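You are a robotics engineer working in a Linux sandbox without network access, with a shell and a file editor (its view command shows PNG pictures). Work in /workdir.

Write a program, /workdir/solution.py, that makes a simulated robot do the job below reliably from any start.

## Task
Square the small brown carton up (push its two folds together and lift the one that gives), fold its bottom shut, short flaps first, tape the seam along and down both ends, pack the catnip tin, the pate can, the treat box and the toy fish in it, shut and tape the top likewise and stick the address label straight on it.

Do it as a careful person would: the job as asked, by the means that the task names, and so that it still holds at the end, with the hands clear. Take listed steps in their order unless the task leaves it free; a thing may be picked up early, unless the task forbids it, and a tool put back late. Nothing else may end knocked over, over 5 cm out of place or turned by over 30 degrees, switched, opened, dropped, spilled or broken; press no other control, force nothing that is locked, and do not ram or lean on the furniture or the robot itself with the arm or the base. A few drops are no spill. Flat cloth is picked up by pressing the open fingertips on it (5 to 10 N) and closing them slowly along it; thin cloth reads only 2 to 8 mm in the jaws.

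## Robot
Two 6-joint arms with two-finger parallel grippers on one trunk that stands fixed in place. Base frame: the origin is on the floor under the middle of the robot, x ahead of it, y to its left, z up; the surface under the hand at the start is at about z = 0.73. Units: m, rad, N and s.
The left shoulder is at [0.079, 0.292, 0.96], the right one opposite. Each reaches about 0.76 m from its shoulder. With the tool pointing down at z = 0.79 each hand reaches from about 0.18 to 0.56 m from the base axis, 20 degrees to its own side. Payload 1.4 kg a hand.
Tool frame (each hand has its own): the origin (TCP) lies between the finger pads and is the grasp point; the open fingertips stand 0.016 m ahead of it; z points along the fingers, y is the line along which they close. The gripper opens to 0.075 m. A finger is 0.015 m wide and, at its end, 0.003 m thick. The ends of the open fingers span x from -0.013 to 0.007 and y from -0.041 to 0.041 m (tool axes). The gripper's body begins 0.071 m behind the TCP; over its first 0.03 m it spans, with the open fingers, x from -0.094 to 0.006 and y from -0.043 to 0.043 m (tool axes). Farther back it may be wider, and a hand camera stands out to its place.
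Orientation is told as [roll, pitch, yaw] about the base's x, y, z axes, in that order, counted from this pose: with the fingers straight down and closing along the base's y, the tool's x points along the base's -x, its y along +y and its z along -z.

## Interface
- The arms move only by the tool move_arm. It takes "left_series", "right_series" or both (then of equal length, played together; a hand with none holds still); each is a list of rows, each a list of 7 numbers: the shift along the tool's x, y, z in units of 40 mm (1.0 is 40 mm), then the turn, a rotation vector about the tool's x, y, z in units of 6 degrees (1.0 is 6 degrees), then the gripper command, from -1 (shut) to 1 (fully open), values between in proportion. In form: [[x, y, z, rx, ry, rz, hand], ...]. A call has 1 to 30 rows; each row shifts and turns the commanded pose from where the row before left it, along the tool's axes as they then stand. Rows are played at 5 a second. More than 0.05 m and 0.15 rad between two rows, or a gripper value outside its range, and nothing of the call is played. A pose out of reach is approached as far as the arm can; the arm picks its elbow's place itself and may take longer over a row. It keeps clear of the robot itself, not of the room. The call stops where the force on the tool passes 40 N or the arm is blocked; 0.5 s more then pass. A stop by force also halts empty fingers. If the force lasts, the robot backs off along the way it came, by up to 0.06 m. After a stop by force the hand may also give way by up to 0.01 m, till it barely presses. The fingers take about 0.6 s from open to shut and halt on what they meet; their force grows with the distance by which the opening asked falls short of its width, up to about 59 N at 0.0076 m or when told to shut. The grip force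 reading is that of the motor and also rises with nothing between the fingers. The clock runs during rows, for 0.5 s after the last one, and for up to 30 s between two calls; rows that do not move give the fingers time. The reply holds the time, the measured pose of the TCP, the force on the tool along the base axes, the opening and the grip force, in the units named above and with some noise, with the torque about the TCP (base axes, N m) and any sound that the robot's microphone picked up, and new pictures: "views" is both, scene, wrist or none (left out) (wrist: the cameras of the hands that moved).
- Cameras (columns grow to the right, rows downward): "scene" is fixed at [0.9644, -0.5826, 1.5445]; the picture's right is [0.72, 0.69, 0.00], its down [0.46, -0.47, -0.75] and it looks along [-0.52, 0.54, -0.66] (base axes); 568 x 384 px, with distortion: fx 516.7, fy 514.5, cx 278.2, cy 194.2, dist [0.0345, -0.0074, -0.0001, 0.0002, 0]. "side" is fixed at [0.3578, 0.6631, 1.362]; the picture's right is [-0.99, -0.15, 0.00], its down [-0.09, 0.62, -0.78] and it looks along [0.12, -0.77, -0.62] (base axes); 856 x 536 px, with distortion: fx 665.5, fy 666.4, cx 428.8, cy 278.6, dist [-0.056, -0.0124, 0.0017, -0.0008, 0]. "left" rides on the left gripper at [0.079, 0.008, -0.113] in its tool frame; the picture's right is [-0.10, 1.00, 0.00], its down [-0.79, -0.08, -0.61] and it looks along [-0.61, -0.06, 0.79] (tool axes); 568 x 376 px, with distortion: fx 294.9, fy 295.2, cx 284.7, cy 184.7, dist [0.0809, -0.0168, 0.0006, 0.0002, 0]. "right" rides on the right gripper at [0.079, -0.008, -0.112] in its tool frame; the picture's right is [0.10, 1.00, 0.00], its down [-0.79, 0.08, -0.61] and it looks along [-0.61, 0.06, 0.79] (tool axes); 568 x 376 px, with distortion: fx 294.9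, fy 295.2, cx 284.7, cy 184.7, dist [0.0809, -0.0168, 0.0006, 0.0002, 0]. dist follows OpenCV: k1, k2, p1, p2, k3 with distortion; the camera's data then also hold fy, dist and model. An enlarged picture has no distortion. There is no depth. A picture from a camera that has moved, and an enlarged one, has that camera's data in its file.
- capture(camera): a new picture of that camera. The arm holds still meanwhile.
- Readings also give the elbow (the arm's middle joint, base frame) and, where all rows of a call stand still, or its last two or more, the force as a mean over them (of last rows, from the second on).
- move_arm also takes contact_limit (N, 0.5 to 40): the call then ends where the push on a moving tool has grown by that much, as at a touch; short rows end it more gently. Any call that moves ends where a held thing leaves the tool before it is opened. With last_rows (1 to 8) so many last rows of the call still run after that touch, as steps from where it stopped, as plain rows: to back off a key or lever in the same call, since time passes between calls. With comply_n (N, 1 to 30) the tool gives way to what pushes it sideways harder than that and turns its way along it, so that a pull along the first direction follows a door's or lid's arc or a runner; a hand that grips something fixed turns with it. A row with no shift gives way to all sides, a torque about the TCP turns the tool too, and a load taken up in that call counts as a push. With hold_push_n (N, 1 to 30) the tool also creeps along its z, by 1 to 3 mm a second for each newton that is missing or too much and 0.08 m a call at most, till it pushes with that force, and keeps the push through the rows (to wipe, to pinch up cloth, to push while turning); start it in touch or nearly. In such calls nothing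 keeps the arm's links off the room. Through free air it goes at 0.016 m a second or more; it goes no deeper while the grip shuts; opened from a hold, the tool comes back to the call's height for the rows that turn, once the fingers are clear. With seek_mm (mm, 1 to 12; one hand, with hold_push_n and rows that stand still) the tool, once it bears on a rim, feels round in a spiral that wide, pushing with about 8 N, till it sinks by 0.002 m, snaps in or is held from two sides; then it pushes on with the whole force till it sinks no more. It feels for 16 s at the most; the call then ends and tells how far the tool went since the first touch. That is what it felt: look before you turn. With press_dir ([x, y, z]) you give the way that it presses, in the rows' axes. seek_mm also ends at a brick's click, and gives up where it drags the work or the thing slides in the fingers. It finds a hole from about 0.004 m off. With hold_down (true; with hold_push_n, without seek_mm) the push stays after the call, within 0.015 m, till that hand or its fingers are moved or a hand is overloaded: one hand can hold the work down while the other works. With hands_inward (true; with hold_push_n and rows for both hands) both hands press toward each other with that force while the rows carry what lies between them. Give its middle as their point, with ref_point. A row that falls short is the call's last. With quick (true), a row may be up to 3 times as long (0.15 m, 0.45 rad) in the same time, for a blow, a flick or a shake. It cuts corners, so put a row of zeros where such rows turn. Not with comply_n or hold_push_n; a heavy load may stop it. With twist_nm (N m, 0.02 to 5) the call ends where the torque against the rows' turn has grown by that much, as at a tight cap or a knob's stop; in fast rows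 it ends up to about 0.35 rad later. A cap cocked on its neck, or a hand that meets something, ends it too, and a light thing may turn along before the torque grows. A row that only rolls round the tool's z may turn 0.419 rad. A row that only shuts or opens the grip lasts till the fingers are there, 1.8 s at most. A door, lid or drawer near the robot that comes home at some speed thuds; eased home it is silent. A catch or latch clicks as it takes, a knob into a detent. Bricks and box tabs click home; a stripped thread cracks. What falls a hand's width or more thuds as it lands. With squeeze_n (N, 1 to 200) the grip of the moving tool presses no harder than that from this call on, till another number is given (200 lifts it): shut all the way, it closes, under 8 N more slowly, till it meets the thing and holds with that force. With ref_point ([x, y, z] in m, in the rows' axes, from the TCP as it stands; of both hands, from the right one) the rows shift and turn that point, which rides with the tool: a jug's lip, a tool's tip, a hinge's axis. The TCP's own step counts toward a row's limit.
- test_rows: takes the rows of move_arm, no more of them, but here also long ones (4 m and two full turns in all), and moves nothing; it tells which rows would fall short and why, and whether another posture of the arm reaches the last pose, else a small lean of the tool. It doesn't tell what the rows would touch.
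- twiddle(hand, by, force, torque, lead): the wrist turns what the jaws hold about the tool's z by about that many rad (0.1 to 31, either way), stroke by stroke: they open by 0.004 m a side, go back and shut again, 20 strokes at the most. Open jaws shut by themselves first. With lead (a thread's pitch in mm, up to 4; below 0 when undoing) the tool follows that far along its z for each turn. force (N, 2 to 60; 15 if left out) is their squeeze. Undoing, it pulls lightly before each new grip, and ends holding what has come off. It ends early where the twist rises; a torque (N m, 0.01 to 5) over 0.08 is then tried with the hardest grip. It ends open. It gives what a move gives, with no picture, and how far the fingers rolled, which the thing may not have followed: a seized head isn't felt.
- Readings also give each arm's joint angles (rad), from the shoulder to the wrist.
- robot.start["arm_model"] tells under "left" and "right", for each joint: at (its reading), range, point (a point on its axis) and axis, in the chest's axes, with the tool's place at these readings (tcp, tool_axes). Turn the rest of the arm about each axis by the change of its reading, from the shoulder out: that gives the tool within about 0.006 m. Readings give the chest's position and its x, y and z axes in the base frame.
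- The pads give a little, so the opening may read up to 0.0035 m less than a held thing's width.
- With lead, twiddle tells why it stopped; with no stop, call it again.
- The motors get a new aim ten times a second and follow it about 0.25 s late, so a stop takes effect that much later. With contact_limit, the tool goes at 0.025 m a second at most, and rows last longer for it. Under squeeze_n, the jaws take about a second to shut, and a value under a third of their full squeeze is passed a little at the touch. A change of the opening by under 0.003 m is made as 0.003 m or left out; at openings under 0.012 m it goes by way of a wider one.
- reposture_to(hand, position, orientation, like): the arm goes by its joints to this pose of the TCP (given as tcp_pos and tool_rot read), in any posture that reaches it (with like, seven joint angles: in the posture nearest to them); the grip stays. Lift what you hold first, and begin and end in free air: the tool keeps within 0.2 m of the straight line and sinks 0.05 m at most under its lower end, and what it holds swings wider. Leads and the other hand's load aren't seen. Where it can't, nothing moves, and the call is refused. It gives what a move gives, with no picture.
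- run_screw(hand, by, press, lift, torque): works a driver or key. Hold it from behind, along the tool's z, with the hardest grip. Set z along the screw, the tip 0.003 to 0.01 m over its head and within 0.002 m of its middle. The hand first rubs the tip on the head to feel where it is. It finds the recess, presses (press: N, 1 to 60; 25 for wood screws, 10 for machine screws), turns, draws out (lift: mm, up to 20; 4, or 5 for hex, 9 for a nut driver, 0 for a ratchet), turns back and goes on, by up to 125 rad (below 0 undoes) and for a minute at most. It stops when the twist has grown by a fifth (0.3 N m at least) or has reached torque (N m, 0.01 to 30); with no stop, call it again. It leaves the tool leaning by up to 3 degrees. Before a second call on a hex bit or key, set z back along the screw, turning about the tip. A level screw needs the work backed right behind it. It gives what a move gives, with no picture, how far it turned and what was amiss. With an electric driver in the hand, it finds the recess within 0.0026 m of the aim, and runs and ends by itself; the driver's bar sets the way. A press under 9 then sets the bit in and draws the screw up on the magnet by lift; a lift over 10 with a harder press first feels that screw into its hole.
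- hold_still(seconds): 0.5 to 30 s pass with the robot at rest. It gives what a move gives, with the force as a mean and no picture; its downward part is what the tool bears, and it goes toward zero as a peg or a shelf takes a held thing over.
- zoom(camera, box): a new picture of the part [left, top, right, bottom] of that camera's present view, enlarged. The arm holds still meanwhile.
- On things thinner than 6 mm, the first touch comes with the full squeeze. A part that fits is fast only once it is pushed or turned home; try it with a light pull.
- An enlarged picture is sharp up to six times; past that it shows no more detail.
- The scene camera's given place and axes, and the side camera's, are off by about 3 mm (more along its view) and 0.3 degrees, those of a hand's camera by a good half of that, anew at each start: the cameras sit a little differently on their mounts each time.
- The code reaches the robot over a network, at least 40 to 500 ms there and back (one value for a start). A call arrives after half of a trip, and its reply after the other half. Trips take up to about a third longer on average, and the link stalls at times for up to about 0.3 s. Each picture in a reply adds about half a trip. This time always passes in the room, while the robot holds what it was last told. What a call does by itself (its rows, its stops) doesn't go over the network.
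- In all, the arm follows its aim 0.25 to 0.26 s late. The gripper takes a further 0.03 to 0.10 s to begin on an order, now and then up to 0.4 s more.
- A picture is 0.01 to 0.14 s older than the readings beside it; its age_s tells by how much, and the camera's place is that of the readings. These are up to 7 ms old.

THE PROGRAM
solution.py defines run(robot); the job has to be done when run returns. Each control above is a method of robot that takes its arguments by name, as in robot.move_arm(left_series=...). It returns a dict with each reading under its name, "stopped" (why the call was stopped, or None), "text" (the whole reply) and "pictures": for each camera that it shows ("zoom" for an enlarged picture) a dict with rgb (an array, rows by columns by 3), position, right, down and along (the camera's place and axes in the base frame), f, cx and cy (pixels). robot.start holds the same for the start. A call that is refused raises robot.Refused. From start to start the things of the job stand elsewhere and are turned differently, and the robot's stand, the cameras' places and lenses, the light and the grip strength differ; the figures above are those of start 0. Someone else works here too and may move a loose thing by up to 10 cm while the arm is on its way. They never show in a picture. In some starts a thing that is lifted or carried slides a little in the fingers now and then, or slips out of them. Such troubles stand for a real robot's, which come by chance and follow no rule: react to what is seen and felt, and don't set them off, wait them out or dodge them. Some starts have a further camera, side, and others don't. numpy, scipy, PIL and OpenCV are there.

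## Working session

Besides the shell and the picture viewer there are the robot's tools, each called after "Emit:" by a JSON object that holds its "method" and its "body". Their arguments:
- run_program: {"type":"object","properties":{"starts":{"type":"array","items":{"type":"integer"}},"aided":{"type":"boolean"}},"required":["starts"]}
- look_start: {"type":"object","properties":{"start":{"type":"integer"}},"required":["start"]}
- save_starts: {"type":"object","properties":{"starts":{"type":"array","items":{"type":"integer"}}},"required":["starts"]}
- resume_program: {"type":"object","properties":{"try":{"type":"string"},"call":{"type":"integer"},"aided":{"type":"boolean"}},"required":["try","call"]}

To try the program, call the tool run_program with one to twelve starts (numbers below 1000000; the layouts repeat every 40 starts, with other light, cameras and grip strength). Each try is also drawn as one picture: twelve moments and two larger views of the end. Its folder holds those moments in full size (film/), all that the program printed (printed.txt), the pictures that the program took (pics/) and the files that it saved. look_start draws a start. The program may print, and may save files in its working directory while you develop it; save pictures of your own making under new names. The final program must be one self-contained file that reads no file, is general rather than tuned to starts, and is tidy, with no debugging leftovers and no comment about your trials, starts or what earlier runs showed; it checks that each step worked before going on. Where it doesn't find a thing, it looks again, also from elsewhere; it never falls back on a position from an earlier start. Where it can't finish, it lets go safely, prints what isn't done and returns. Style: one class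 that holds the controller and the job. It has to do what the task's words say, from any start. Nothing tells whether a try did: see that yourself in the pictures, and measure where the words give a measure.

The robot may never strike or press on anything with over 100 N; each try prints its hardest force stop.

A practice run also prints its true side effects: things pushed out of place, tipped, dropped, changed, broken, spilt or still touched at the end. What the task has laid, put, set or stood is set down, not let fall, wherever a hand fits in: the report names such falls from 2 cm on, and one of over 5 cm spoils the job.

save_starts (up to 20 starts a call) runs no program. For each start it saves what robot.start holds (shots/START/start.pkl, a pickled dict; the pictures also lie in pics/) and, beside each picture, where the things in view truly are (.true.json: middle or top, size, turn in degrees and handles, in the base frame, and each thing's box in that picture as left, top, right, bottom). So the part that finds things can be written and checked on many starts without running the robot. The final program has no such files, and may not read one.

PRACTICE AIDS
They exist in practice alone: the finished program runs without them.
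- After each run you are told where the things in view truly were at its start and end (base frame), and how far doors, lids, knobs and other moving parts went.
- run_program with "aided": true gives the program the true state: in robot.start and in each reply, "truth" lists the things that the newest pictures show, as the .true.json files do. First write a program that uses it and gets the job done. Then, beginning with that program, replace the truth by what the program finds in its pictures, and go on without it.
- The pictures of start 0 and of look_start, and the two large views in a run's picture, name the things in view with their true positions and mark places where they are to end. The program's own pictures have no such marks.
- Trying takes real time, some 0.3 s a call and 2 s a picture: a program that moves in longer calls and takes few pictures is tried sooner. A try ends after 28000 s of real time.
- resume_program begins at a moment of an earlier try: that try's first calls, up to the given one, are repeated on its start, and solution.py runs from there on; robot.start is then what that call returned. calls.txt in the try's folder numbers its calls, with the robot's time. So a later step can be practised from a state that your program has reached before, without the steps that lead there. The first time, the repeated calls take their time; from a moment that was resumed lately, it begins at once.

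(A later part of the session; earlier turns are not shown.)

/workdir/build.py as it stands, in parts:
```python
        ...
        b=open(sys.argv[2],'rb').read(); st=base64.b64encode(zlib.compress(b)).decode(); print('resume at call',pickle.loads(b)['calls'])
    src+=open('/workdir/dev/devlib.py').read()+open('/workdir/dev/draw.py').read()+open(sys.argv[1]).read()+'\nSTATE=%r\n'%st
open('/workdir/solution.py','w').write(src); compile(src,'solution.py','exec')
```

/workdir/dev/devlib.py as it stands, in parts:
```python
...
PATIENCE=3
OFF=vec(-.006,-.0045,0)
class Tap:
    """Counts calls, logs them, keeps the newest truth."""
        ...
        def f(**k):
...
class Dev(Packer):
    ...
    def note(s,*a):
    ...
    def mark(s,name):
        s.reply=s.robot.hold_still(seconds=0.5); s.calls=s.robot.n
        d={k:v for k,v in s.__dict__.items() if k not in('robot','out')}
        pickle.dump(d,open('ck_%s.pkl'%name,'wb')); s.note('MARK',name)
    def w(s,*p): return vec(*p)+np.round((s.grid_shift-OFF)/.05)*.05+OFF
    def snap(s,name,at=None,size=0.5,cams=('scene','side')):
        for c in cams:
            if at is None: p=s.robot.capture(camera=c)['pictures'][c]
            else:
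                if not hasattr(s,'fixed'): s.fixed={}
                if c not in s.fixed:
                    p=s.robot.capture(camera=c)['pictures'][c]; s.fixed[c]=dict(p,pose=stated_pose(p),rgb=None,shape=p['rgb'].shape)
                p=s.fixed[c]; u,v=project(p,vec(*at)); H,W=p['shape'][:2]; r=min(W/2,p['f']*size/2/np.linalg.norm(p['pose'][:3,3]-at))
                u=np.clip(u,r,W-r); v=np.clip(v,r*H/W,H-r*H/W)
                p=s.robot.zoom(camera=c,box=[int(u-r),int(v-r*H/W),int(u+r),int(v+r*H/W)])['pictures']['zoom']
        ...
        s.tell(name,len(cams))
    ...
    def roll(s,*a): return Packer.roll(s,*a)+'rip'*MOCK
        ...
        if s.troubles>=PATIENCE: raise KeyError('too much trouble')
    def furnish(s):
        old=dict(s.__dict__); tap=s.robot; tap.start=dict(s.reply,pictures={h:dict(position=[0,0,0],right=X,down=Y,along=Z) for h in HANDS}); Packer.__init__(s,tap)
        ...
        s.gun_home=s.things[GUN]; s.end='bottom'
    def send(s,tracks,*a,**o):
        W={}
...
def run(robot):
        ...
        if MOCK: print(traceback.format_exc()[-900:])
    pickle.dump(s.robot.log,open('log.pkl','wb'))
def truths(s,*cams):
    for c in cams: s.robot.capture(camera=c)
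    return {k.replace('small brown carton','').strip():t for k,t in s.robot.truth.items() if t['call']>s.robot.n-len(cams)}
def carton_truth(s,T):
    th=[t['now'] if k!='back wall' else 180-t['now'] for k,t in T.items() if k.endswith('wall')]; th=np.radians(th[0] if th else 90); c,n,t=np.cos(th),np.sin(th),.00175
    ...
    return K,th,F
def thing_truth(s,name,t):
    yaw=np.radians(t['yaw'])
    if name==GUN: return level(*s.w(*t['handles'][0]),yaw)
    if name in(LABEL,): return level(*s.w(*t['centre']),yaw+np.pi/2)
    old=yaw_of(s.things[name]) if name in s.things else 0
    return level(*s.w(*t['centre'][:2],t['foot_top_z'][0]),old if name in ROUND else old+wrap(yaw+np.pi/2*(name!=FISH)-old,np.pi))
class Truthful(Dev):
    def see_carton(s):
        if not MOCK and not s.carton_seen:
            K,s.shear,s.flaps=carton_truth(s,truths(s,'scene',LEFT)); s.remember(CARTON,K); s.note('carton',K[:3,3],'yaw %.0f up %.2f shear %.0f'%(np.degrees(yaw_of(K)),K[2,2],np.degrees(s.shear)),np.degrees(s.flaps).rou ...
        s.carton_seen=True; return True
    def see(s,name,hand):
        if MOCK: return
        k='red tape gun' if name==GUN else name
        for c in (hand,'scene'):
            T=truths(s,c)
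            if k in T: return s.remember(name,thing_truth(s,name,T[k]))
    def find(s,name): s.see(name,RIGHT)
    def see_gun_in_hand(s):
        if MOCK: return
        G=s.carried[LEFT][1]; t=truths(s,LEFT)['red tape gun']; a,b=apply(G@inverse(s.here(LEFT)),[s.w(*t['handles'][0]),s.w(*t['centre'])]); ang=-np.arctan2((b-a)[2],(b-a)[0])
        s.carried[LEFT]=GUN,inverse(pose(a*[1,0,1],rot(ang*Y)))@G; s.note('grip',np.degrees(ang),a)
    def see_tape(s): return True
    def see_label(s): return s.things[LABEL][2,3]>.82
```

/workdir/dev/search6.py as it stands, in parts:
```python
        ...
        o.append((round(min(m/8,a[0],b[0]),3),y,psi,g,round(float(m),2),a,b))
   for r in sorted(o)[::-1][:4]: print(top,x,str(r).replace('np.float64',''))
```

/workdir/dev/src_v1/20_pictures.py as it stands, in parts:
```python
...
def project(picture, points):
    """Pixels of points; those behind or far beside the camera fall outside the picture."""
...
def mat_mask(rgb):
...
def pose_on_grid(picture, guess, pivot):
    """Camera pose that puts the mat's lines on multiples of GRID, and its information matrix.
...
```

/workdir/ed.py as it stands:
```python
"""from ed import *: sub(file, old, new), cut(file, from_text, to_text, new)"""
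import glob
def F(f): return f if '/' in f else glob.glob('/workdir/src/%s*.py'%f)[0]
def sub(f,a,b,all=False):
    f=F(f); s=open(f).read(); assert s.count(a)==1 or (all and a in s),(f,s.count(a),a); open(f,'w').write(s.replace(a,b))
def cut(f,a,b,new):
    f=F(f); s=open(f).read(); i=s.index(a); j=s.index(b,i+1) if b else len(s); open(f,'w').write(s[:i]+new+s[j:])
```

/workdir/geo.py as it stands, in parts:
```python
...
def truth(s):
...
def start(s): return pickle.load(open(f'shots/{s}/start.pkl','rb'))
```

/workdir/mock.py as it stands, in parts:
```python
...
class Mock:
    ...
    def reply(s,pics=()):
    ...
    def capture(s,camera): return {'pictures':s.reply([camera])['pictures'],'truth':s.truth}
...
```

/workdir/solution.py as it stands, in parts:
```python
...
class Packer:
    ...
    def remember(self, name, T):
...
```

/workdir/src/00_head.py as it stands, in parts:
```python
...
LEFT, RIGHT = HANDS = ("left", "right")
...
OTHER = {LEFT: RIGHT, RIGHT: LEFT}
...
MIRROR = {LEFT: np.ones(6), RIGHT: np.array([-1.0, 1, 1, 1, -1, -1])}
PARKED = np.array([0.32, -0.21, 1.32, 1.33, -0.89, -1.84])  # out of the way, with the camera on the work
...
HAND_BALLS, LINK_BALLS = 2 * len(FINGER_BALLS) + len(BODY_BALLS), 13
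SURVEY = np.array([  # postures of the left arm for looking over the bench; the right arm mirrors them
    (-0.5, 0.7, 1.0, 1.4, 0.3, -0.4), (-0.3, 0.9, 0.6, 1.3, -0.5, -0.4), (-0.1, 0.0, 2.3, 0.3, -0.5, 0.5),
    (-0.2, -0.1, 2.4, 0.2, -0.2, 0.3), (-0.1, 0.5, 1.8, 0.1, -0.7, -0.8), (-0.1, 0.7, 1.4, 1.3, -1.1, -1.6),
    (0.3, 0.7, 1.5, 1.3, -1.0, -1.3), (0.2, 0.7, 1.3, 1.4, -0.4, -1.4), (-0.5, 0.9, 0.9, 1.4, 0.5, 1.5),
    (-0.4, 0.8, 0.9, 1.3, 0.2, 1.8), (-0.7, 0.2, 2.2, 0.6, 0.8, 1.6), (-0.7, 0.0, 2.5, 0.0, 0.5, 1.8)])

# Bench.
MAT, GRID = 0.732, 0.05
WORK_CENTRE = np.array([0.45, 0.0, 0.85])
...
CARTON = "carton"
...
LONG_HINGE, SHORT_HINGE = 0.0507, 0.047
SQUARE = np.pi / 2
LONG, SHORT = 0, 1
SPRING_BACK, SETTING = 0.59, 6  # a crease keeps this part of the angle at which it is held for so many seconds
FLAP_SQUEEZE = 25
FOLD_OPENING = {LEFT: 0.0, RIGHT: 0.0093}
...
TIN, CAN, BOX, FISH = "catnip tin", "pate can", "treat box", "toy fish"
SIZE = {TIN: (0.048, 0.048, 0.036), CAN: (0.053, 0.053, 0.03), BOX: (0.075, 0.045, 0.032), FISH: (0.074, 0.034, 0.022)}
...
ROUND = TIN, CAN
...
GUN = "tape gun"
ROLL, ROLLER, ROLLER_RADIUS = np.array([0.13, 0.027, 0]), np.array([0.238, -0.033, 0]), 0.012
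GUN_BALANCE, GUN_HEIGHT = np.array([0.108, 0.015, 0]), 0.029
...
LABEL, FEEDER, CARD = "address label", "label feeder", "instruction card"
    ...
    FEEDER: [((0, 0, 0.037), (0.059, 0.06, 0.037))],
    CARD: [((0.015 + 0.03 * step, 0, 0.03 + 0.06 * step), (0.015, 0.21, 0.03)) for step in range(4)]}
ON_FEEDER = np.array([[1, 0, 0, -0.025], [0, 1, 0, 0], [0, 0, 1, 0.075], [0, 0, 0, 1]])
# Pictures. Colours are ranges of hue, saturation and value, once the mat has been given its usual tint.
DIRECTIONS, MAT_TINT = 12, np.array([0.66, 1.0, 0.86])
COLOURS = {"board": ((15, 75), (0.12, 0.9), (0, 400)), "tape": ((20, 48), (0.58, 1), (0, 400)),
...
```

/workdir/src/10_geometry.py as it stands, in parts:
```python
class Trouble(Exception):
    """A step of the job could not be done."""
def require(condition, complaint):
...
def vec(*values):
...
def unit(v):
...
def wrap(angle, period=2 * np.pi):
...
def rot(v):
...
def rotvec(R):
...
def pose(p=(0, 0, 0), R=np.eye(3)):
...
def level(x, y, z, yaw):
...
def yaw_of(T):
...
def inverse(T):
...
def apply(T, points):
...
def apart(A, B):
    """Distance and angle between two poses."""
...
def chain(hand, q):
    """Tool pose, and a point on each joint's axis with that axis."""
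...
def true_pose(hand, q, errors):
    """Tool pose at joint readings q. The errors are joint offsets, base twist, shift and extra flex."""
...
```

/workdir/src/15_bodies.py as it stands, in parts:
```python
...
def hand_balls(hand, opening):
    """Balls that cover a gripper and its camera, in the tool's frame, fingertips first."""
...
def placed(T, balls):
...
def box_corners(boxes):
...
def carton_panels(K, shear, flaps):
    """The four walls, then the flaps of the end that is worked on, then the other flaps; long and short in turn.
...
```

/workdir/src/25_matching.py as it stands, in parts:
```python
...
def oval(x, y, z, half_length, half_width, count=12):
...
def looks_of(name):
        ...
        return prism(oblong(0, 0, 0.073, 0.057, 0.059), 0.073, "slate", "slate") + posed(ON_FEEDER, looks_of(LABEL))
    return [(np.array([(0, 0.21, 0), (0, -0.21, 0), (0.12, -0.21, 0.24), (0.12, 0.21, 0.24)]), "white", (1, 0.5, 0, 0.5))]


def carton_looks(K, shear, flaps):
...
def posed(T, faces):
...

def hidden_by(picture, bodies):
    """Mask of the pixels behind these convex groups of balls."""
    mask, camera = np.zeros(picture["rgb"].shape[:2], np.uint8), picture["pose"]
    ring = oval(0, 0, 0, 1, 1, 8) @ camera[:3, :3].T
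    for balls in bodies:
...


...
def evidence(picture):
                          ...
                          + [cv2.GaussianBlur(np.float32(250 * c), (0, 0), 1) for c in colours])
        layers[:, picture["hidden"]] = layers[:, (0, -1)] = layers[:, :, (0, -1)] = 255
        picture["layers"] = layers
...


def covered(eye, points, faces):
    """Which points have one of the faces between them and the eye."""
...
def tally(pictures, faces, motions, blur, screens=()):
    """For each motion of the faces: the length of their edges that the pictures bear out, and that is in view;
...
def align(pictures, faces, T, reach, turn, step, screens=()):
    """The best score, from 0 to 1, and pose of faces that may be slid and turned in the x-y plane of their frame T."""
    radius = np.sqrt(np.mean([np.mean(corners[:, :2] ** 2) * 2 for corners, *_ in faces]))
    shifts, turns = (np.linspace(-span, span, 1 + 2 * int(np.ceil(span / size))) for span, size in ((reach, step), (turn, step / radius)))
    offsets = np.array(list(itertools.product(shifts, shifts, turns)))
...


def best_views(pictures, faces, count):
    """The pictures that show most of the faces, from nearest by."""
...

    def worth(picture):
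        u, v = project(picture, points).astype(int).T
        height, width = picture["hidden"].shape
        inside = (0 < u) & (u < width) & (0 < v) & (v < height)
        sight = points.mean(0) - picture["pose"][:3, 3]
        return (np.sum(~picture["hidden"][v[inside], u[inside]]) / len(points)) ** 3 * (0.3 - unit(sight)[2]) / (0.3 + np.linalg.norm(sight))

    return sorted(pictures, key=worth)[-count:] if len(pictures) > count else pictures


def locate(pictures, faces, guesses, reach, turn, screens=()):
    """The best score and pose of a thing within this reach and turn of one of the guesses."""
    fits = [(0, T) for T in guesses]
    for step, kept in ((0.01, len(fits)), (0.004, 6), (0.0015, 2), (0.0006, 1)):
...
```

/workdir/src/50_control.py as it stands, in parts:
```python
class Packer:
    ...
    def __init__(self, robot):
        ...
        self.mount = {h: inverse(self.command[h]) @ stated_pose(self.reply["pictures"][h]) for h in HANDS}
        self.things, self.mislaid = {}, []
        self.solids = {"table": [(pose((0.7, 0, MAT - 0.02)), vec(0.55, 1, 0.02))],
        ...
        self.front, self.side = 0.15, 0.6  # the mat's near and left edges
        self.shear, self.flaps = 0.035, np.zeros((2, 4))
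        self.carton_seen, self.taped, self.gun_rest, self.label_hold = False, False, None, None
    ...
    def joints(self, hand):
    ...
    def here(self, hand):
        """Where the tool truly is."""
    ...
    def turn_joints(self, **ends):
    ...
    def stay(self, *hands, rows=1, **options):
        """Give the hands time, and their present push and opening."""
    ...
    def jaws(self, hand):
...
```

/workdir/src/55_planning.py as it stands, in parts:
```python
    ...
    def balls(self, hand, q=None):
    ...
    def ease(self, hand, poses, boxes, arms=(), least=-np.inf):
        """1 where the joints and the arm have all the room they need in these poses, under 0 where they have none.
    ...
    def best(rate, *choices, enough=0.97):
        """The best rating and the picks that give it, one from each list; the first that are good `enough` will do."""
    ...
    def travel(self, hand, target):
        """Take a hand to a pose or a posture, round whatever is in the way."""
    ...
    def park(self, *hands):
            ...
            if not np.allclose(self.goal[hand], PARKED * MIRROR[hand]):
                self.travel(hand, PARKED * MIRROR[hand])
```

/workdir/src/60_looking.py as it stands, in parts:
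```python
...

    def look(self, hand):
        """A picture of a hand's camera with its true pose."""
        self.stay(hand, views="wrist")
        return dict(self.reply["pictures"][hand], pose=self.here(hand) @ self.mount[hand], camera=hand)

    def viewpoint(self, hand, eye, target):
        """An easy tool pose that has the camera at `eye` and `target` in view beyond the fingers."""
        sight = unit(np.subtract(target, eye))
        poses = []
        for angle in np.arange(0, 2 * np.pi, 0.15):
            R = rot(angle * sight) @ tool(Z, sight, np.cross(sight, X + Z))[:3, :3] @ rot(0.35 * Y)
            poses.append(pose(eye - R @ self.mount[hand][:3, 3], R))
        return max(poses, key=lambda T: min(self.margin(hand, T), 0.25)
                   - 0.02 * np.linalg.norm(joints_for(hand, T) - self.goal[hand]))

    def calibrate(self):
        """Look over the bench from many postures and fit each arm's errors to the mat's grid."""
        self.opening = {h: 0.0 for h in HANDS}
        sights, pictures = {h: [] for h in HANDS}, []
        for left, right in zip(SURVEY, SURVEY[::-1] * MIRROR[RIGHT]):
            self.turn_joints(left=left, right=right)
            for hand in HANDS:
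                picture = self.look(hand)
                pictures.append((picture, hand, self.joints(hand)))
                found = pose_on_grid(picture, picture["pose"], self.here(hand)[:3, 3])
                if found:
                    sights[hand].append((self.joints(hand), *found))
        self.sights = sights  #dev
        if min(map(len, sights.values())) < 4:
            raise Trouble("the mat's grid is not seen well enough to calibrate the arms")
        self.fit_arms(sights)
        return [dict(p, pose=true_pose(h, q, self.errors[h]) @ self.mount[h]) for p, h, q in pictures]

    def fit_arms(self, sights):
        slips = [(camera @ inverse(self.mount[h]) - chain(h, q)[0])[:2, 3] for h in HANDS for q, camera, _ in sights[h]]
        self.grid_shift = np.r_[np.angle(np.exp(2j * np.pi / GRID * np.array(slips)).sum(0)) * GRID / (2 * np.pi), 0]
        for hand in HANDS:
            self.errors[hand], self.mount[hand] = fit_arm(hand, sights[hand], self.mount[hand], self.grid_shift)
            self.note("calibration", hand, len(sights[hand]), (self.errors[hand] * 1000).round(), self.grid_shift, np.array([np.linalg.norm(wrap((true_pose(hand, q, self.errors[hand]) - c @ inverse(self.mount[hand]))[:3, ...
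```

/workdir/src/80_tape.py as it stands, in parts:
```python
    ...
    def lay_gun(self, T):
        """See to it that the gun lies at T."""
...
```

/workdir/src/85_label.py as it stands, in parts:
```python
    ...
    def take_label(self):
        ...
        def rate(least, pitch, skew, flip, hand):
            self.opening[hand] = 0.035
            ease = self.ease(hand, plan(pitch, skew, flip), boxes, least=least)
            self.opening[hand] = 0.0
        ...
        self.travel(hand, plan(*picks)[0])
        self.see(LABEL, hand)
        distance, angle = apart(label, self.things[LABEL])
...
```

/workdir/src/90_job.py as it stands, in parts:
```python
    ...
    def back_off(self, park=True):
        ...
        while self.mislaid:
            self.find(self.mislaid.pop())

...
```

View /workdir/pics/m.png

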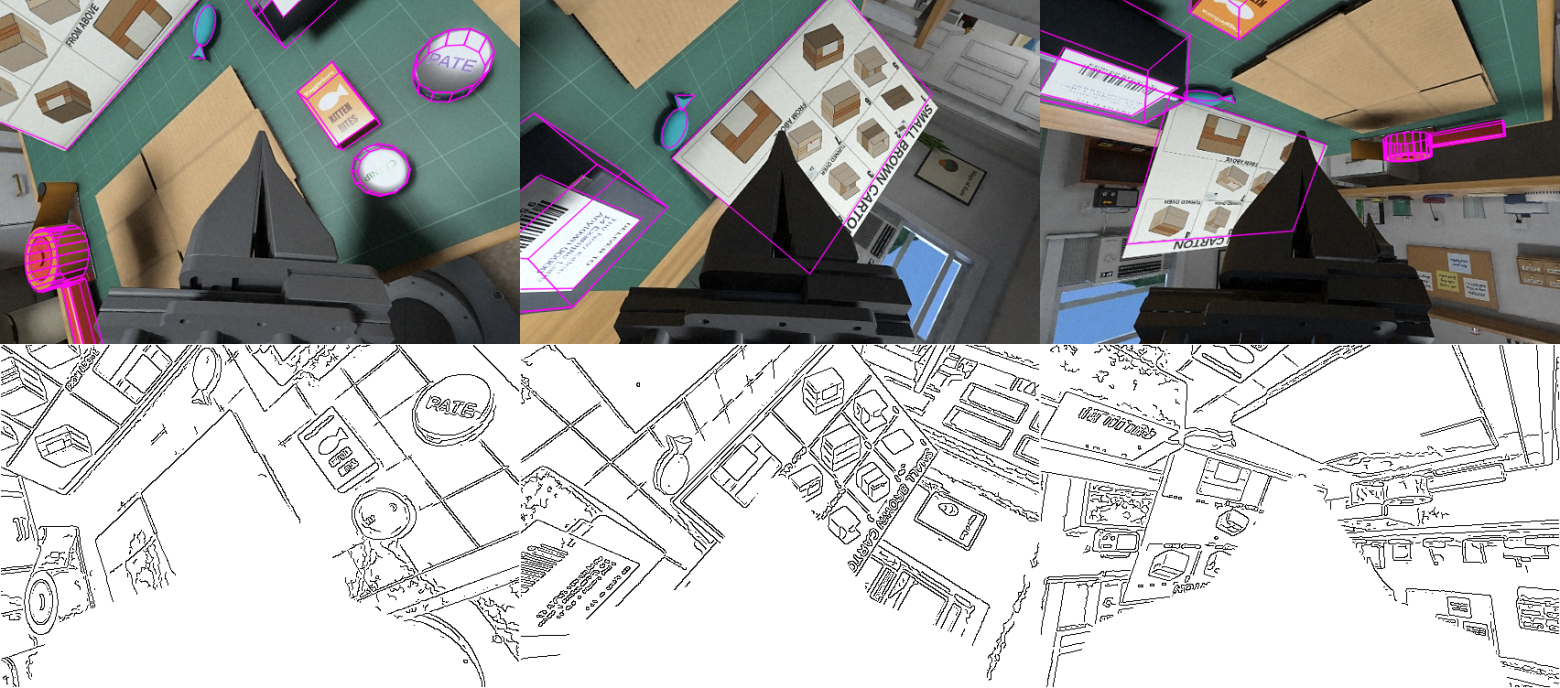

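```bash
cd /workdir && python3 - <<'EOF'
from ed import *
sub('00','for step in range(4)]}','for step in range(5)]}')
sub('25','(0.12, -0.21, 0.24), (0.12, 0.21, 0.24)]), "white", (1, 0.5, 0, 0.5))]','(0.135, -0.21, 0.27), (0.135, 0.21, 0.27)]), "white", (1, 0.5, 0, 0.5))]')
sub('25','''    radius = np.sqrt(np.mean([np.mean(corners[:, :2] ** 2) * 2 for corners, *_ in faces]))
''','''    radius = radius_of(faces)
''')
sub('25','''def hidden_by(''','''def radius_of(faces):
    corners = np.vstack([face[0] for face in faces])
    return np.sqrt(2 * np.mean(corners[:, :2] ** 2))


def in_view(picture, points):
    height, width = picture["hidden"].shape
    u, v = project(picture, points).astype(int).T
    return ~picture["hidden"][np.clip(v, 0, height - 1), np.clip(u, 0, width - 1)]


def hidden_by(''')
sub('25','''    """Mask of the pixels behind these convex groups of balls."""
    mask, camera = np.zeros(picture["rgb"].shape[:2], np.uint8), picture["pose"]
''','''    """Mask of the picture's rim and of the pixels behind these convex groups of balls."""
    mask, camera = np.ones(picture["rgb"].shape[:2], np.uint8), picture["pose"]
    mask[2:-2, 2:-2] = 0
''')
sub('25','layers[:, picture["hidden"]] = layers[:, (0, -1)] = layers[:, :, (0, -1)] = 255','layers[:, picture["hidden"]] = 255')
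cut('25','''        u, v = project(picture, points).astype(int).T
        height, width = picture["hidden"].shape
        inside''','''
    return sorted(pictures''','''        sight = points.mean(0) - picture["pose"][:3, 3]
        return in_view(picture, points).mean() ** 3 * (0.3 - unit(sight)[2]) / (0.3 + np.linalg.norm(sight))
''')
cut('25','    fits = [(0, T) for T in guesses]',None,'''    fits, radius = [(0, T) for T in guesses], radius_of(faces)
    for step, kept in zip(np.geomspace(min(reach / 3, max(0.01, radius / 6)), 0.0006, 4), (len(fits), 8, 3, 1)):
        fits = [align(best_views(pictures, posed(T, faces), 4), faces, T, reach, turn, step, screens)
                for _, T in sorted(fits, key=lambda fit: -fit[0])[:kept]]
        reach, turn = step, min(turn, step / radius)
    return fits[0]


def stance_pose(stance, shear, flaps):
    """The carton's pose over a point of the mat as it rests on either end, on a long wall or on a short one."""
    R = (np.eye(3), rot(np.pi * X), rot(SQUARE * X), rot(SQUARE * X) @ rot(-shear * Z))[stance]
    return pose(-box_corners(carton_panels(pose(R=R), shear, flaps))[..., 2].min() * Z, R)


def fit_carton(pictures, guesses, reach, turn, stance, shear, flaps, screens):
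    """The score, pose, shear and flap angles of the carton, which is expected to have about this shape."""
    def looks(shape):
        return carton_looks(stance_pose(stance, shape[0], flaps), shape[0], shape[1:].reshape(2, 4))

    def merit(index, angle):
        faces = looks(np.where(np.arange(9) == index, angle, shape))
        found, length, fitting, area = tally(pictures, posed(T, faces), np.eye(4)[None], 0.002, screens)[:, 0]
        return found - 0.45 * length + 15 * (fitting - area) - 0.1 * min(abs(angle - expected[index]), 0.3)

    expected = np.r_[shear, flaps.ravel()]
    shape = expected.copy()
    score, T = locate(pictures, looks(shape), guesses, reach, turn, screens)
    pictures = best_views(pictures, posed(T, looks(shape)), 4)
    free = [4, 2, 3, 1] * (stance == UPRIGHT) + [0] * bool(0.2 < shear and flaps.max() < 1.5)
    for wide in (True, False) if free else ():
        for index in free:
            angles = np.arange(-0.8, 1.9, 0.06) if wide and index else shape[index] + np.arange(-5, 6) * (0.05 if wide else 0.02)
            shape[index] = max(angles, key=lambda angle: merit(index, angle))
        score, T = locate(pictures, looks(shape), [T], 0.008, 0.1, screens)
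    return score, T @ stance_pose(stance, shape[0], flaps), shape[0], shape[1:].reshape(2, 4)
''')
sub('00','LONG, SHORT = 0, 1\n','LONG, SHORT = 0, 1\nUPRIGHT, UPTURNED, ON_LONG_WALL, ON_SHORT_WALL = STANCES = range(4)\n')
cut('60','    def look(self, hand):','    def calibrate','''    def look(self, hand):
        """A picture of a hand's camera with its true pose and the part that the arms hide."""
        self.stay(hand, views="wrist")
        picture = dict(self.reply["pictures"][hand], pose=self.here(hand) @ self.mount[hand], tint=self.tint[hand])
        own, other = placed(self.here(hand), hand_balls(hand, self.jaws(hand))), self.balls(OTHER[hand])
        picture["hidden"] = hidden_by(picture, [own[:18:2], own[1:18:2], own[12:29], *np.split(other, (HAND_BALLS, -LINK_BALLS, -5))])
        picture["id"] = "%03d_%s" % (self.robot.n, hand)  #dev
        return picture

    def overview(self, hand):
        """A picture past the shut fingers, its pose refined on the grid."""
        self.opening[hand] = 0.0
        picture = self.look(hand)
        found = pose_on_grid(picture, picture["pose"], picture["pose"][:3, 3])
        picture["model"] = picture["pose"]  #dev
        return dict(picture, pose=found[0]) if found and apart(found[0], picture["pose"])[0] < 0.02 else picture

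    def views(self):
        """A picture from each free hand, parked."""
        free = [hand for hand in HANDS if hand not in self.carried]
        self.park(*free)
        return [self.overview(hand) for hand in free]

    def look_at(self, middle, radius, normal=Z, screens=(), earlier=()):
        """A picture of a level disc from where a free hand sees it best, and from elsewhere than the earlier ones."""
        points, boxes = np.vstack([middle, oval(*middle, radius, radius)]), self.boxes()
        free = [hand for hand in HANDS if hand not in self.carried]
        self.opening.update(dict.fromkeys(free, 0.0))
        arms = {hand: [self.balls(OTHER[hand])] for hand in free}

        def rate(least, hand, q):
            T = chain(hand, q * MIRROR[hand])[0]
            camera = T @ self.mount[hand]
            eye = camera[:3, 3]
            worth = (0.3 + unit(eye - middle) @ normal) / (0.6 + np.linalg.norm(eye - middle))
            worth *= min([1] + [np.linalg.norm(eye - picture["pose"][:3, 3]) / 0.12 for picture in earlier])
            if worth > least:
                seen = in_view(dict(self.lens[hand], pose=camera), points)
                worth *= np.mean(seen & ~covered(eye, points, screens) if worth * seen.mean() ** 2 > least else seen) ** 2
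            return worth if worth <= least or self.ease(hand, [T], boxes, arms[hand], 0.7) > 0.7 else -np.inf

        _, (hand, q) = self.best(rate, free, np.random.default_rng(len(earlier)).uniform(*LOOKING_RANGE, (3000, 6)), enough=np.inf)
        self.travel(hand, chain(hand, q * MIRROR[hand])[0])
        return self.overview(hand)

''')
cut('60','        sights, pictures = ','    def fit_arms','''        sights, pictures = {h: [] for h in HANDS}, {h: [] for h in HANDS}
        for left, right in zip([*SURVEY, PARKED], [*SURVEY[::-1], PARKED]):
            self.turn_joints(left=left, right=right * MIRROR[RIGHT])
            for hand in HANDS:
                self.lens[hand] = picture = self.look(hand)
                pictures[hand].append((self.joints(hand), picture))
                found = pose_on_grid(picture, picture["pose"], self.here(hand)[:3, 3])
                if found:
                    sights[hand].append((self.joints(hand), *found))
        require(min(map(len, sights.values())) >= 4, "the mat's grid is not seen well enough to calibrate the arms")
        self.fit_arms(sights)
        for hand in HANDS:
            mat = np.median(np.vstack([p["rgb"][mat_mask(p["rgb"]) > 0] for _, p in pictures[hand]]), axis=0)
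            self.tint[hand] = np.float32(MAT_TINT * mat[1] / mat)
        return [dict(picture, pose=true_pose(h, q, self.errors[h]) @ self.mount[h], tint=self.tint[h])
                for h in HANDS for q, picture in pictures[h]]

''')
sub('00','\n# Bench.','LOOKING_RANGE = (-1.0, -0.5, 0.6, 0.2, -1.2, -1.85), (1.0, 1.0, 2.6, 1.35, 1.2, 1.85)\n\n# Bench.')
sub('50','        self.things, self.mislaid = {}, []','        self.tint, self.lens = dict.fromkeys(HANDS), {}\n        self.things, self.mislaid = {}, []')
sub('55','''                self.travel(hand, PARKED * MIRROR[hand])''','''                self.opening[hand] = 0.0
                self.travel(hand, PARKED * MIRROR[hand])''')
EOF
cat > src/65_seeing.py <<'EOF'

    # ------------------------------------------------------------ seeing where things are

    def screens(self, *but):
        """The faces of the tall things, which may hide others."""
        faces = [face for name in (CARD, FEEDER) if name in self.things and name not in but
                 for face in posed(self.things[name], looks_of(name))]
        if CARTON in self.things and CARTON not in but:
            faces += carton_looks(self.things[CARTON], self.shear, self.flaps)
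        return faces

    def tiles(self, near, radius, height, yaws):
        """Guesses 0.1 m apart that cover the table within this radius."""
        steps = np.arange(-8, 9) * 0.1
        spots = [np.add(near[:2], step) for step in itertools.product(steps, steps) if np.hypot(*step) <= radius]
        return [level(x, y, height, yaw) for x, y in spots for yaw in yaws
                if self.front - 0.05 < x < self.front + 0.6 and -0.8 < y < self.side + 0.05]

    def search(self, name, pictures, near, radius):
        """Whether these pictures show a thing within this radius; if so, it is remembered."""
        yaws = SQUARE * np.arange({TIN: 1, CAN: 1, BOX: 2, CARD: 1}.get(name, 4))
        guesses = self.tiles(near, radius, MAT + GUN_HEIGHT * (name == GUN), yaws)
        return self.recognise(name, pictures, guesses, 0.05, SQUARE / 2)

    def recognise(self, name, pictures, guesses, reach, turn):
        score, T = locate(pictures, looks_of(name), guesses, reach, turn * (name not in ROUND), self.screens(name))
        self.note("see", name, round(score, 2), T[:2, 3], round(np.degrees(yaw_of(T))))  #dev
        if score > RECOGNISED:
            self.remember(name, T)
        return score > RECOGNISED

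    def survey(self):
        """Calibrate, and find the mat's edges and everything on it."""
        pictures = self.calibrate()
        xs, ys = np.arange(0.05, 0.8, 0.004), np.arange(-0.6, 0.8, 0.004)
        plane = np.stack(np.broadcast_arrays(xs[:, None], ys, MAT), -1)
        mat = sum(cv2.remap(mat_mask(p["rgb"]) & ~p["hidden"], np.float32(project(p, plane)), None, cv2.INTER_NEAREST)
                  for p in pictures) >= 2
        self.front, self.side = xs[mat.sum(1) > 60].min(), ys[mat.sum(0) > 25].max()
        self.solids["table"] = [(pose((self.front + 0.415, self.side - 0.725, MAT - 0.02)), vec(0.44, 0.735, 0.02))]
        self.note("mat", self.front, self.side); self.record("survey", None, pictures)  #dev
        middle = vec(self.front + 0.25, self.side - 0.35, MAT)
        for name in (CARD, FEEDER, GUN, *SIZE):
            if not self.search(name, pictures, middle, 0.55):
                self.find(name, middle)
        self.gun_home = self.things[GUN]
        self.find_carton(pictures, middle, [(ON_LONG_WALL, self.shear)])

    def see(self, name, hand):
        """Look at a thing from where the hand is, and go looking for it if it is not there."""
        pictures = [self.look(hand)]
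        self.record("see", name, pictures)  #dev
        if not self.recognise(name, pictures, [self.things[name]], 0.012, 0.25):
            self.find(name, self.things[name][:3, 3])

    def find(self, name, near):
        """Look for a thing round the place where it should be, and then all over the table."""
        pictures = []
        for spot in [near, near] + [vec(self.front + 0.2, self.side - aside, MAT) for aside in (0.65, 0.9, 0.4, 0.15)]:
            pictures.append(self.look_at(spot, 0.12, screens=self.screens(name), earlier=pictures))
            self.record("find", name, pictures)  #dev
            if self.search(name, pictures, spot, 0.15 if len(pictures) == 1 else 0.3):
                return
        raise Trouble(f"the {name} is nowhere to be seen")

    def see_carton(self):
        """Bring the carton's pose and shape up to date."""
        if not self.carton_seen:
            pictures, K = self.views(), self.things[CARTON]
            self.record("carton", None, pictures)  #dev
            bases = {(stance, half): K @ level(0, 0, 0, half * np.pi) @ inverse(stance_pose(stance, self.shear, self.flaps))
                     for stance in STANCES for half in (0, 1)}
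            stance, half = max(bases, key=lambda key: bases[key][2, 2] - 0.01 * key[1])
            guess = level(*K[:2, 3], MAT, yaw_of(bases[stance, half]))
            fit = fit_carton(pictures, [guess], 0.1, 0.5, stance, self.shear, np.roll(self.flaps, 2 * half, axis=1), self.screens(CARTON))
            if not self.accept_carton(*fit):
                shapes = [(stance, SQUARE) for stance in STANCES] + [(ON_LONG_WALL, shear) for shear in (FLAT, 0.3, 0.6, 0.9, 1.2)]
                self.find_carton(pictures, K[:3, 3], shapes)
        self.carton_seen = True
        return True

    def find_carton(self, pictures, near, shapes):
        guesses = self.tiles(near, 0.3, MAT, SQUARE * np.arange(4))
        for _ in range(3):
            fits = [fit_carton(pictures, guesses, 0.05, SQUARE / 2, *shape, self.flaps, self.screens(CARTON)) for shape in shapes]
            if self.accept_carton(*max(fits, key=lambda fit: fit[0])):
                return
            pictures = [*pictures, self.look_at(near, 0.2, earlier=pictures)]
        raise Trouble("the carton is not recognised")

    def accept_carton(self, score, K, shear, flaps):
        self.note("see carton", round(score, 2), K[:3, 3], "yaw %.0f up %.0f shear %.0f" % (np.degrees(yaw_of(K)), K[2, 2], np.degrees(shear)), np.degrees(flaps[0]).round())  #dev
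        if score > RECOGNISED:
            self.shear, self.flaps = shear, flaps
            self.remember(CARTON, K)
        return score > RECOGNISED

    def see_gun_in_hand(self):
        """The gun may have turned and slid between the pads."""
        pads = pose(self.carried[LEFT][1][:3, 3], rot(SQUARE * X))
        pictures, guess = [self.look(LEFT)], self.here(LEFT) @ inverse(self.carried[LEFT][1]) @ pads
        self.record("grip", guess, pictures)  #dev
        score, T = locate(pictures, posed(inverse(pads), looks_of(GUN)), [guess], 0.006, 0.3)
        require(score > RECOGNISED, "the gun does not sit well in the hand")
        self.carried[LEFT] = GUN, pads @ inverse(T) @ self.here(LEFT)
EOF
python3 - <<'EOF'
from ed import *
sub('00','DIRECTIONS, MAT_TINT = 12,','DIRECTIONS, RECOGNISED, MAT_TINT = 12, 0.5,')
sub('00','SQUARE = np.pi / 2\n','FLAT, SQUARE = 0.035, np.pi / 2\n')
sub('50','self.shear, self.flaps = 0.035,','self.shear, self.flaps = FLAT,')
sub('90','''            self.find(self.mislaid.pop())''','''            name = self.mislaid.pop()
            self.find(name, self.things[name][:3, 3])''')
EOF
grep -n "LABEL" src/[0-7]*.py src/9*.py | cut -c1-170; tail -30 runs/059_start40/calls.txt | cut -c1-100 | head -8; ls runs/059_start40/pics | head -3; grep -n "MARK" runs/059_start40/notes.txt | head -3
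```

```text
src/00_head.py:96:LABEL, FEEDER, CARD = "address label", "label feeder", "instruction card"
src/00_head.py:97:WEIGHT = {TIN: 0.3, CAN: 0.8, BOX: 0.4, FISH: 0.1, GUN: 4.0, LABEL: 0.0}
src/00_head.py:98:LABEL_ASIDE = 0.033
src/00_head.py:99:HELD_BALLS = {GUN: GUN_BALLS, LABEL: np.array([(x, y, -0.01 - x / 3, 0.02) for x in (0, 0.04) for y in (-0.02, 0.02)])}
src/00_head.py:100:GRIPPED = {GUN: 0.022, LABEL: 0.0, **{name: size[1] for name, size in SIZE.items()}}
src/00_head.py:104:    LABEL: [((0, 0, 0), (0.057, 0.038, 0.001))],
src/25_matching.py:33:    if name == LABEL:
src/25_matching.py:36:        return prism(oblong(0, 0, 0.073, 0.057, 0.059), 0.073, "slate", "slate") + posed(ON_FEEDER, looks_of(LABEL))
src/90_job.py:13:            if hand in self.carried and self.carried[hand][0] != LABEL:
475 945.1 s move_arm
476 946.0 s move_arm
477 947.4 s move_arm
478 948.8 s move_arm
479 955.5 s move_arm
480 955.8 s capture
481 956.0 s capture
482 962.9 s move_arm
214_zoom.json
214_zoom.png
220_scene.json
17:[204 388s] MARK 4
19:[222 413s] MARK 5
40:[289 547s] MARK 6
```

```bash
cd /workdir && python3 - <<'EOF'
from ed import *
sub('65','''            self.remember(name, T)
        return score > RECOGNISED

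    def survey''','''            self.remember(name, T)
            if name == FEEDER:
                self.remember(LABEL, T @ ON_FEEDER)
        return score > RECOGNISED

    def survey''')
sub('85','self.see(LABEL, hand)','self.see(FEEDER, hand)')
D='/workdir/dev/devlib.py'
sub(D,"    def w(s,*p): return vec(*p)+np.round((s.grid_shift-OFF)/.05)*.05+OFF\n","""    def w(s,*p): return vec(*p)+s.off
    def record(s,kind,arg,pics):
        meta=[dict({k:v for k,v in p.items() if k not in('rgb','layers')},hidden=cv2.imencode('.png',p['hidden'].astype(np.uint8))[1]) for p in pics]
        DATA.append(dict(kind=kind,arg=arg,pics=meta,n=s.robot.n,state=pickle.loads(pickle.dumps({k:getattr(s,k,None) for k in('things','shear','flaps','carried','front','side','end','step','mount')})),here={h:s.here(h) for h in HANDS}))
""")
sub(D,"OFF=vec(-.006,-.0045,0)\n","DATA=[]; QUIET=False\n")
cut(D,"    def furnish(s):","    def send(s","")
sub(D,"    pickle.dump(s.robot.log,open('log.pkl','wb'))\n","    pickle.dump(s.robot.log,open('log.pkl','wb')); pickle.dump(DATA,open('data.pkl','wb'))\n")
sub(D,"if k not in('robot','out')}","if k not in('robot','out')}; d['lens']={h:{k:v for k,v in p.items() if k not in('rgb','layers')} for h,p in s.lens.items()}")
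cut(D,"def truths(s,*cams):","def carton_truth","""def truths(s,since,key=None):
    get=lambda:{k.replace('small brown carton','').strip():t for k,t in s.robot.truth.items() if t['call']>since}
    if (key not in get()) if key else sum(k.endswith(('flap','wall')) for k in get())<4: s.robot.capture(camera='scene')
    return get()
""")
cut(D,"def thing_truth(",None,'''def thing_truth(s,name,t):
    yaw=np.radians(t['yaw'])
    if name==GUN: return level(*s.w(*t['handles'][0]),yaw)
    if name==FEEDER: return level(*s.w(*t['centre']),yaw+np.pi/2)@inverse(ON_FEEDER)
    old=yaw_of(s.things[name]) if name in s.things else 0
    return level(*s.w(*t['centre'][:2],t['foot_top_z'][0]),old if name in ROUND else yaw if name==FISH else old+wrap(yaw+np.pi/2-old,np.pi))
KEY={GUN:'red tape gun',FEEDER:LABEL}
class Truthful(Dev):
    """perception drives; in aided runs it is compared with the truth and overruled where it is far off"""
    def attempt(s,f,*a):
        n=s.robot.n
        if MOCK: return None
        if 'truth' not in s.robot.start: return f(s,*a) and None
        try: f(s,*a)
        except Trouble as e: s.note('BAD',str(e))
        return n
    def check(s,name,n):
        if n is None: return
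        k=KEY.get(name,name); T=truths(s,n,k)
        if k not in T: return s.note('no truth',name)
        G=thing_truth(s,name,T[k]); P=s.things.get(name,np.eye(4)); d,a=apart(G,P); bad=d>.006 or a>.1
        for r in DATA:
            if r['n']>n: r.setdefault('truth',{}).setdefault(name,G)
        if bad or d>.003 or a>.04: s.note('BAD' if bad else 'off',name,((P-G)[:3,3]*1000).round(),round(np.degrees(a),1),'tilt',T[k]['tilt'])
        if bad:
            s.remember(name,G)
            if name==FEEDER: s.remember(LABEL,G@ON_FEEDER)
    def check_carton(s,n):
        if n is None: return
        K,th,F=carton_truth(s,truths(s,n)); P=s.things.get(CARTON,np.eye(4)); d,a=apart(K,P); e=max(d/.006,a/.05,abs(th-s.shear)/.09,abs(F-s.flaps)[0].max()/.14*(K[2,2]>.5))
        for r in DATA:
            if r['n']>n: r.setdefault('truth',{}).setdefault(CARTON,(K,th,F))
        if e>.5: s.note('BAD' if e>1 else 'off','carton',K[:3,3],'yaw %.0f up %.2f shear %.0f'%(np.degrees(yaw_of(K)),K[2,2],np.degrees(th)),np.degrees(F).round().astype(int).ravel())
        if e>1: s.shear,s.flaps=th,F; s.remember(CARTON,K)
        s.carton_seen=True
    def survey(s):
        s.end='bottom'; s.off=np.zeros(3)
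        if MOCK:
            s.calibrate(); n=0; g=s.robot.truth['red tape gun']['handles'][0]; s.front,s.side=g[0]-.11,g[1]+.1; s.remember(CARD,level(s.front+.43,s.side-.35,MAT,0))
        else: n=s.attempt(Dev.survey)
        if n is None: return
        if not MOCK: s.off=np.median([s.things[k][:3,3]-s.robot.truth[k]['centre'] for k in SIZE if k in s.things],0)*(1,1,0); s.note('offset',s.off,s.grid_shift)
        for name in (FEEDER,GUN,*SIZE): s.check(name,n)
        s.gun_home=s.things[GUN]; s.check_carton(n)
    def see(s,name,hand): s.check(name,s.attempt(Dev.see,name,hand))
    def find(s,name,near):
        if not hasattr(s,'gun_home'): return Dev.find(s,name,near)
        s.check(name,s.attempt(Dev.find,name,near))
    def see_carton(s):
        if not s.carton_seen:
            if MOCK: s.park(*[h for h in HANDS if h not in s.carried])
            s.check_carton(s.attempt(Dev.see_carton))
        s.carton_seen=True; return True
    def see_gun_in_hand(s):
        G=s.carried[LEFT][1]; n=s.attempt(Dev.see_gun_in_hand)
        if n is None: return
        t=truths(s,n,'red tape gun')['red tape gun']; a,b=apply(G@inverse(s.here(LEFT)),[s.w(*t['handles'][0]),s.w(*t['centre'])]); ang=-np.arctan2((b-a)[2],(b-a)[0])
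        M=pose(a*[1,0,1],rot(ang*Y)); P=G@inverse(s.carried[LEFT][1]); DATA[-1]['truth']=pose(a,rot(ang*Y))
        s.note('grip true',round(np.degrees(ang),1),(a*1000).round(),'seen',np.degrees(rotvec(P[:3,:3])[1]).round(1),(P[:3,3]*1000).round())
        if np.linalg.norm(apply(M,ROLLER)-apply(P,ROLLER))>.006: s.carried[LEFT]=GUN,inverse(M)@G
    def see_tape(s):
        if not MOCK: s.record('tape',None,s.views())
        return True
    def see_label(s):
        if not MOCK: s.record('label',None,s.views())
        return s.things[LABEL][2,3]>.82
''')
cut(D,"    def snap(s,name,at","        for c in cams:","""    def snap(s,name,at=None,size=0.5,cams=('scene','side')):
        cams=[c for c in (cams if len(cams)>1 else ('side','scene')) if c in s.robot.start['pictures']][:len(cams)]
""")
EOF
cat > dev/f1.py <<'EOF'
STEPS='survey clear_mat square_up stand_up fold_short_flaps turn_gun fold_long_flaps tape_end turn_over pack fold_short_flaps fold_long_flaps tape_end gun_back stick_label'.split()
Dev.gun_back=lambda s:(s.lay_gun(s.gun_home),s.park(LEFT))
def experiment(s):
    import time; t0=time.time()
    s.watch=(); s.step=getattr(s,'step',0)
    while s.step<min(len(STEPS),LAST):
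        n=STEPS[s.step]
        if n=='turn_over': s.end='top'; s.carton_seen=False
        if MOCK: print(n)
        getattr(s,n)(); s.step+=1; s.mark('%d'%s.step); s.note('DONE',n,'real %.0f cpu %.0f'%(time.time()-t0,time.process_time()))
    s.watch=('address label','','red tape gun'); s.snap('done',s.things[CARTON][:3,3],.4)
LAST=99
EOF
sed -i "s/; s.note('MARK',name)//" dev/devlib.py
python3 build.py dev/f1.py && time python3 mock.py 4 2>&1 | cut -c1-170 | tail -70
```

```text
survey
t(s)
         ~~~~~~~~~~^^^
  File "/workdir/solution.py", line 2340, in experiment
    getattr(s,n)(); s.step+=1; s.mark('%d'%s.step); s.note('DONE',n,'real %.0f cpu %.0f'%(time.time()-t0,time.process_time()))
    ~~~~~~~~~~~~^^
  File "/workdir/solution.py", line 2284, in survey
    s.calibrate(); n=0; g=s.robot.truth['red tape gun']['handles'][0]; s.front,s.side=g[0]-.11,g[1]+.1; s.remember(CARD,level(s.front+.43,s.side-.35,MAT,0))
    ~~~~~~~~~~~^^
  File "/workdir/solution.py", line 1119, in calibrate
    require(min(map(len, sights.values())) >= 4, "the mat's grid is not seen well enough to calibrate the arms")
    ~~~~~~~^^^^^^^^^^^^^^^^^^^^^^^^^^^^^^^^^^^^^^^^^^^^^^^^^^^^^^^^^^^^^^^^^^^^^^^^^^^^^^^^^^^^^^^^^^^^^^^^^^^^^
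  File "/workdir/solution.py", line 124, in require
    raise Trouble(complaint)
<run_path>.Trouble: the mat's grid is not seen well enough to calibrate the arms

mock ok 46 calls 80 s
real	0m2.111s
user	0m1.354s
sys	0m0.303s
```

```bash
cd /workdir && sed -i "s/            s.calibrate(); n=0; g=/            s.turn_joints(left=PARKED,right=PARKED*MIRROR[RIGHT]); s.opening={h:0. for h in HANDS}; s.lens={h:s.look(h) for h in HANDS}; n=0; g=/" dev/devlib.py && python3 build.py dev/f1.py && time python3 mock.py 4 2>&1 | sed 's/np.float64//g' | cut -c1-150 | tail -100
```

```text
survey
Traceback (most recent call last):
  File "/workdir/solution.py", line 2222, in run
    try: experiment(s)
         ~~~~~~~~~~^^^
  File "/workdir/solution.py", line 2340, in experiment
    getattr(s,n)(); s.step+=1; s.mark('%d'%s.step); s.note('DONE',n,'real %.0f cpu %.0f'%(time.time()-t0,time.process_time()))
    ~~~~~~~~~~~~^^
  File "/workdir/solution.py", line 2284, in survey
    s.turn_joints(left=PARKED,right=PARKED*MIRROR[RIGHT]); s.opening={h:0. for h in HANDS}; s.lens={h:s.look(h) for h in HANDS}; n=0; g=s.robot.truth[
                                                                                                                                        ~~~~~~~~~~~~~^
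KeyError: 'red tape gun'

mock ok 7 calls 7 s
real	0m1.165s
user	0m0.644s
sys	0m0.081s
```

```bash
cd /workdir && python3 -c "
import geo
print([n for n in range(40) if all(k in geo.truth(n) for k in ('red tape gun','address label','catnip tin','pate can','treat box','toy fish'))])"; time python3 mock.py 2 2>&1 | sed 's/np.float64//g' | cut -c1-150 | tail -100
```

```text
[0, 16, 20, 22, 24, 25, 29, 32, 38]
survey
Traceback (most recent call last):
  File "/workdir/solution.py", line 2222, in run
    try: experiment(s)
         ~~~~~~~~~~^^^
  File "/workdir/solution.py", line 2340, in experiment
    getattr(s,n)(); s.step+=1; s.mark('%d'%s.step); s.note('DONE',n,'real %.0f cpu %.0f'%(time.time()-t0,time.process_time()))
    ~~~~~~~~~~~~^^
  File "/workdir/solution.py", line 2284, in survey
    s.turn_joints(left=PARKED,right=PARKED*MIRROR[RIGHT]); s.opening={h:0. for h in HANDS}; s.lens={h:s.look(h) for h in HANDS}; n=0; g=s.robot.truth[
                                                                                                                                        ~~~~~~~~~~~~~^
KeyError: 'red tape gun'

mock ok 7 calls 6 s
real	0m0.619s
user	0m0.608s
sys	0m0.058s
```

```bash
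cd /workdir && time python3 mock.py 20 2>&1 | sed 's/np.float64//g' | cut -c1-150 | tail -100
```

```text
survey
clear_mat
  4 pick pate can right 1 [0, 0, 0, 1.4]
  4 pick spot 1 [ 0.346 -0.46 ] 0
  14 pick catnip tin right 0.87 [0, 0, 0, 1.75]
  14 pick spot 0.59 [ 0.346 -0.37 ] 0
  24 pick toy fish right 1 [0, 0, 0, 0.0]
  24 pick spot 0.59 [ 0.346 -0.55 ] -0.5
  34 pick treat box right 0.73 [0, 0, -0.4, 3.14]
  34 pick spot 0.62 [ 0.436 -0.37 ] 0.5
square_up
  47 pick flat place 1 [((0.38000000000000006), (0.040000000000000036)), -1.77]
  47 pick drag ['left', 'right'] [0.314 0.11  0.738] [ 0.066 -0.07   0.   ] [-21.458 -21.458]
  48 near {'arms': -1}
  50 near {'arms': -1}
  51 near {'arms': -1}
  52 near {'arms': 6}
  74 RANGE left [ 0.09  1.04  0.62  1.98 -0.63  0.75]
  84 RANGE left [ 0.1   0.99  0.66  1.95 -0.64  0.66]
stand_up
  87 pick tip up 0.81 [0.6, 1.35, 0.45, 1] left
fold_short_flaps
  103 pick place 1 [0.4 0. ] 1.5707963267948966 now 1
  103 pick left 0.81 [0.35, 0.25]
  103 pick right 1 [0.35, 0.35]
  117 pick place 1 [0.4 0. ] 1.5707963267948966 now 1
  117 pick left 1 [0.3, 0.1]
  117 pick right 1 [0.3, 0.1]
turn_gun
  130 pick left 0.89 [0.08, -1.2]
fold_long_flaps
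  143 pick place 0.82 [0.4  0.04] 0.4 now -4.51
  143 pick shift 1 [1, 0.6, 'right', 6, 1]
  150 pick left 1 [0.75, 0.15]
  150 pick right 0.77 [0.75, 0.25]
  151 pick left 0.94 [0.35]
tape_end
  175 pick place 0.82 [0.4  0.04] 0.4 now 0.82
  182 pick tape 0.82 [0.06, 0, 1.1, 0.95] [0, -0.06, 1.3, 0.95]
turn_over
  226 pick left 1 [0.75, 0.6, 0.5]
  226 pick right 1 [0.75, 0.3, 0.9]
  236 pick tip up 1 [0.6, 1.35, 0.45, 1] left
pack
  249 pick place 0.95 [ 0.42 -0.02] -0.9 now -4.11
  249 pick shift 1 [1, 0.3, 'left', 6, 1]
  256 pick left 1 [0.85]
  258 pick right 1 [-0.35]
  269 pick place 0.95 [ 0.42 -0.02] -0.9 now 0.95
  269 pick left 1 [-0.1]
  271 pick right 0.76 [0.6]
  282 pick place 0.95 [ 0.42 -0.02] -0.9 now 0.95
  287 pick way [-0.27, -0.19, 0.12, 0.77, 0.87, 0.9, 0.72, 0.65, 0.63, 0.62, 0.62, 0.61, 0.61]
  297 pick place 0.95 [ 0.42 -0.02] -0.9 now 0.95
  302 pick way [0.0, -0.05, 0.65, 0.87, 0.89, 0.7, 0.64, 0.63, 0.62, 0.62, 0.61, 0.61]
  311 pick place 0.95 [ 0.42 -0.02] -0.9 now 0.95
  316 pick way [-0.04, 0.02, 0.31, 0.53, 0.75, 0.82, 1, 1, 1, 1, 1, 1]
  325 pick place 0.95 [ 0.42 -0.02] -0.9 now 0.95
  330 pick way [-0.08, -0.08, 0.15, 0.65, 0.78, 0.84, 1, 1, 1, 1, 1, 1]
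fold_short_flaps
  342 pick place 1 [0.4 0. ] 1.5707963267948966 now 0.97
  342 pick shift 1 [1, 0, 'right', 6, 1]
  351 pick left 1 [0.35, 0.15]
  351 pick right 1 [0.35, 0.15]
  352 pick left 1 [0.15]
  379 pick place 1 [0.4 0. ] 1.5707963267948966 now 1
  379 pick left 1 [0.3, 0.1]
  379 pick right 1 [0.3, 0.1]
fold_long_flaps
  392 pick place 0.82 [0.4  0.04] 0.4 now -4.22
  392 pick shift 1 [1, 1, 'right', 6, 1]
  401 pick left 1 [0.75, 0.15]
  401 pick right 1 [0.75, 0.15]
  402 pick left 1 [0.15]
tape_end
  430 pick place 0.82 [0.4  0.04] 0.4 now 0.82
  436 pick tape 0.82 [0.06, 0, 1.1, 0.95] [0, -0.06, 1.3, 0.95]
gun_back
stick_label
  493 pick label 0.85 [0.45, 0, 1] left
  498 near {'left label feeder': -51}
  499 pick lay -0.78 0.6 [0.413 0.01  0.837] [0.9, 1.5, 0]
  506 near {'arms': -5}
  508 near {'arms': -18}
  511 near {'arms': -16}
  514 near {'arms': -53}
  515 travel left room -0.012295739643473028
  515 near {'arms': -47}
mock ok 525 calls 1195 s
real	0m15.774s
user	0m14.035s
sys	0m0.097s
```

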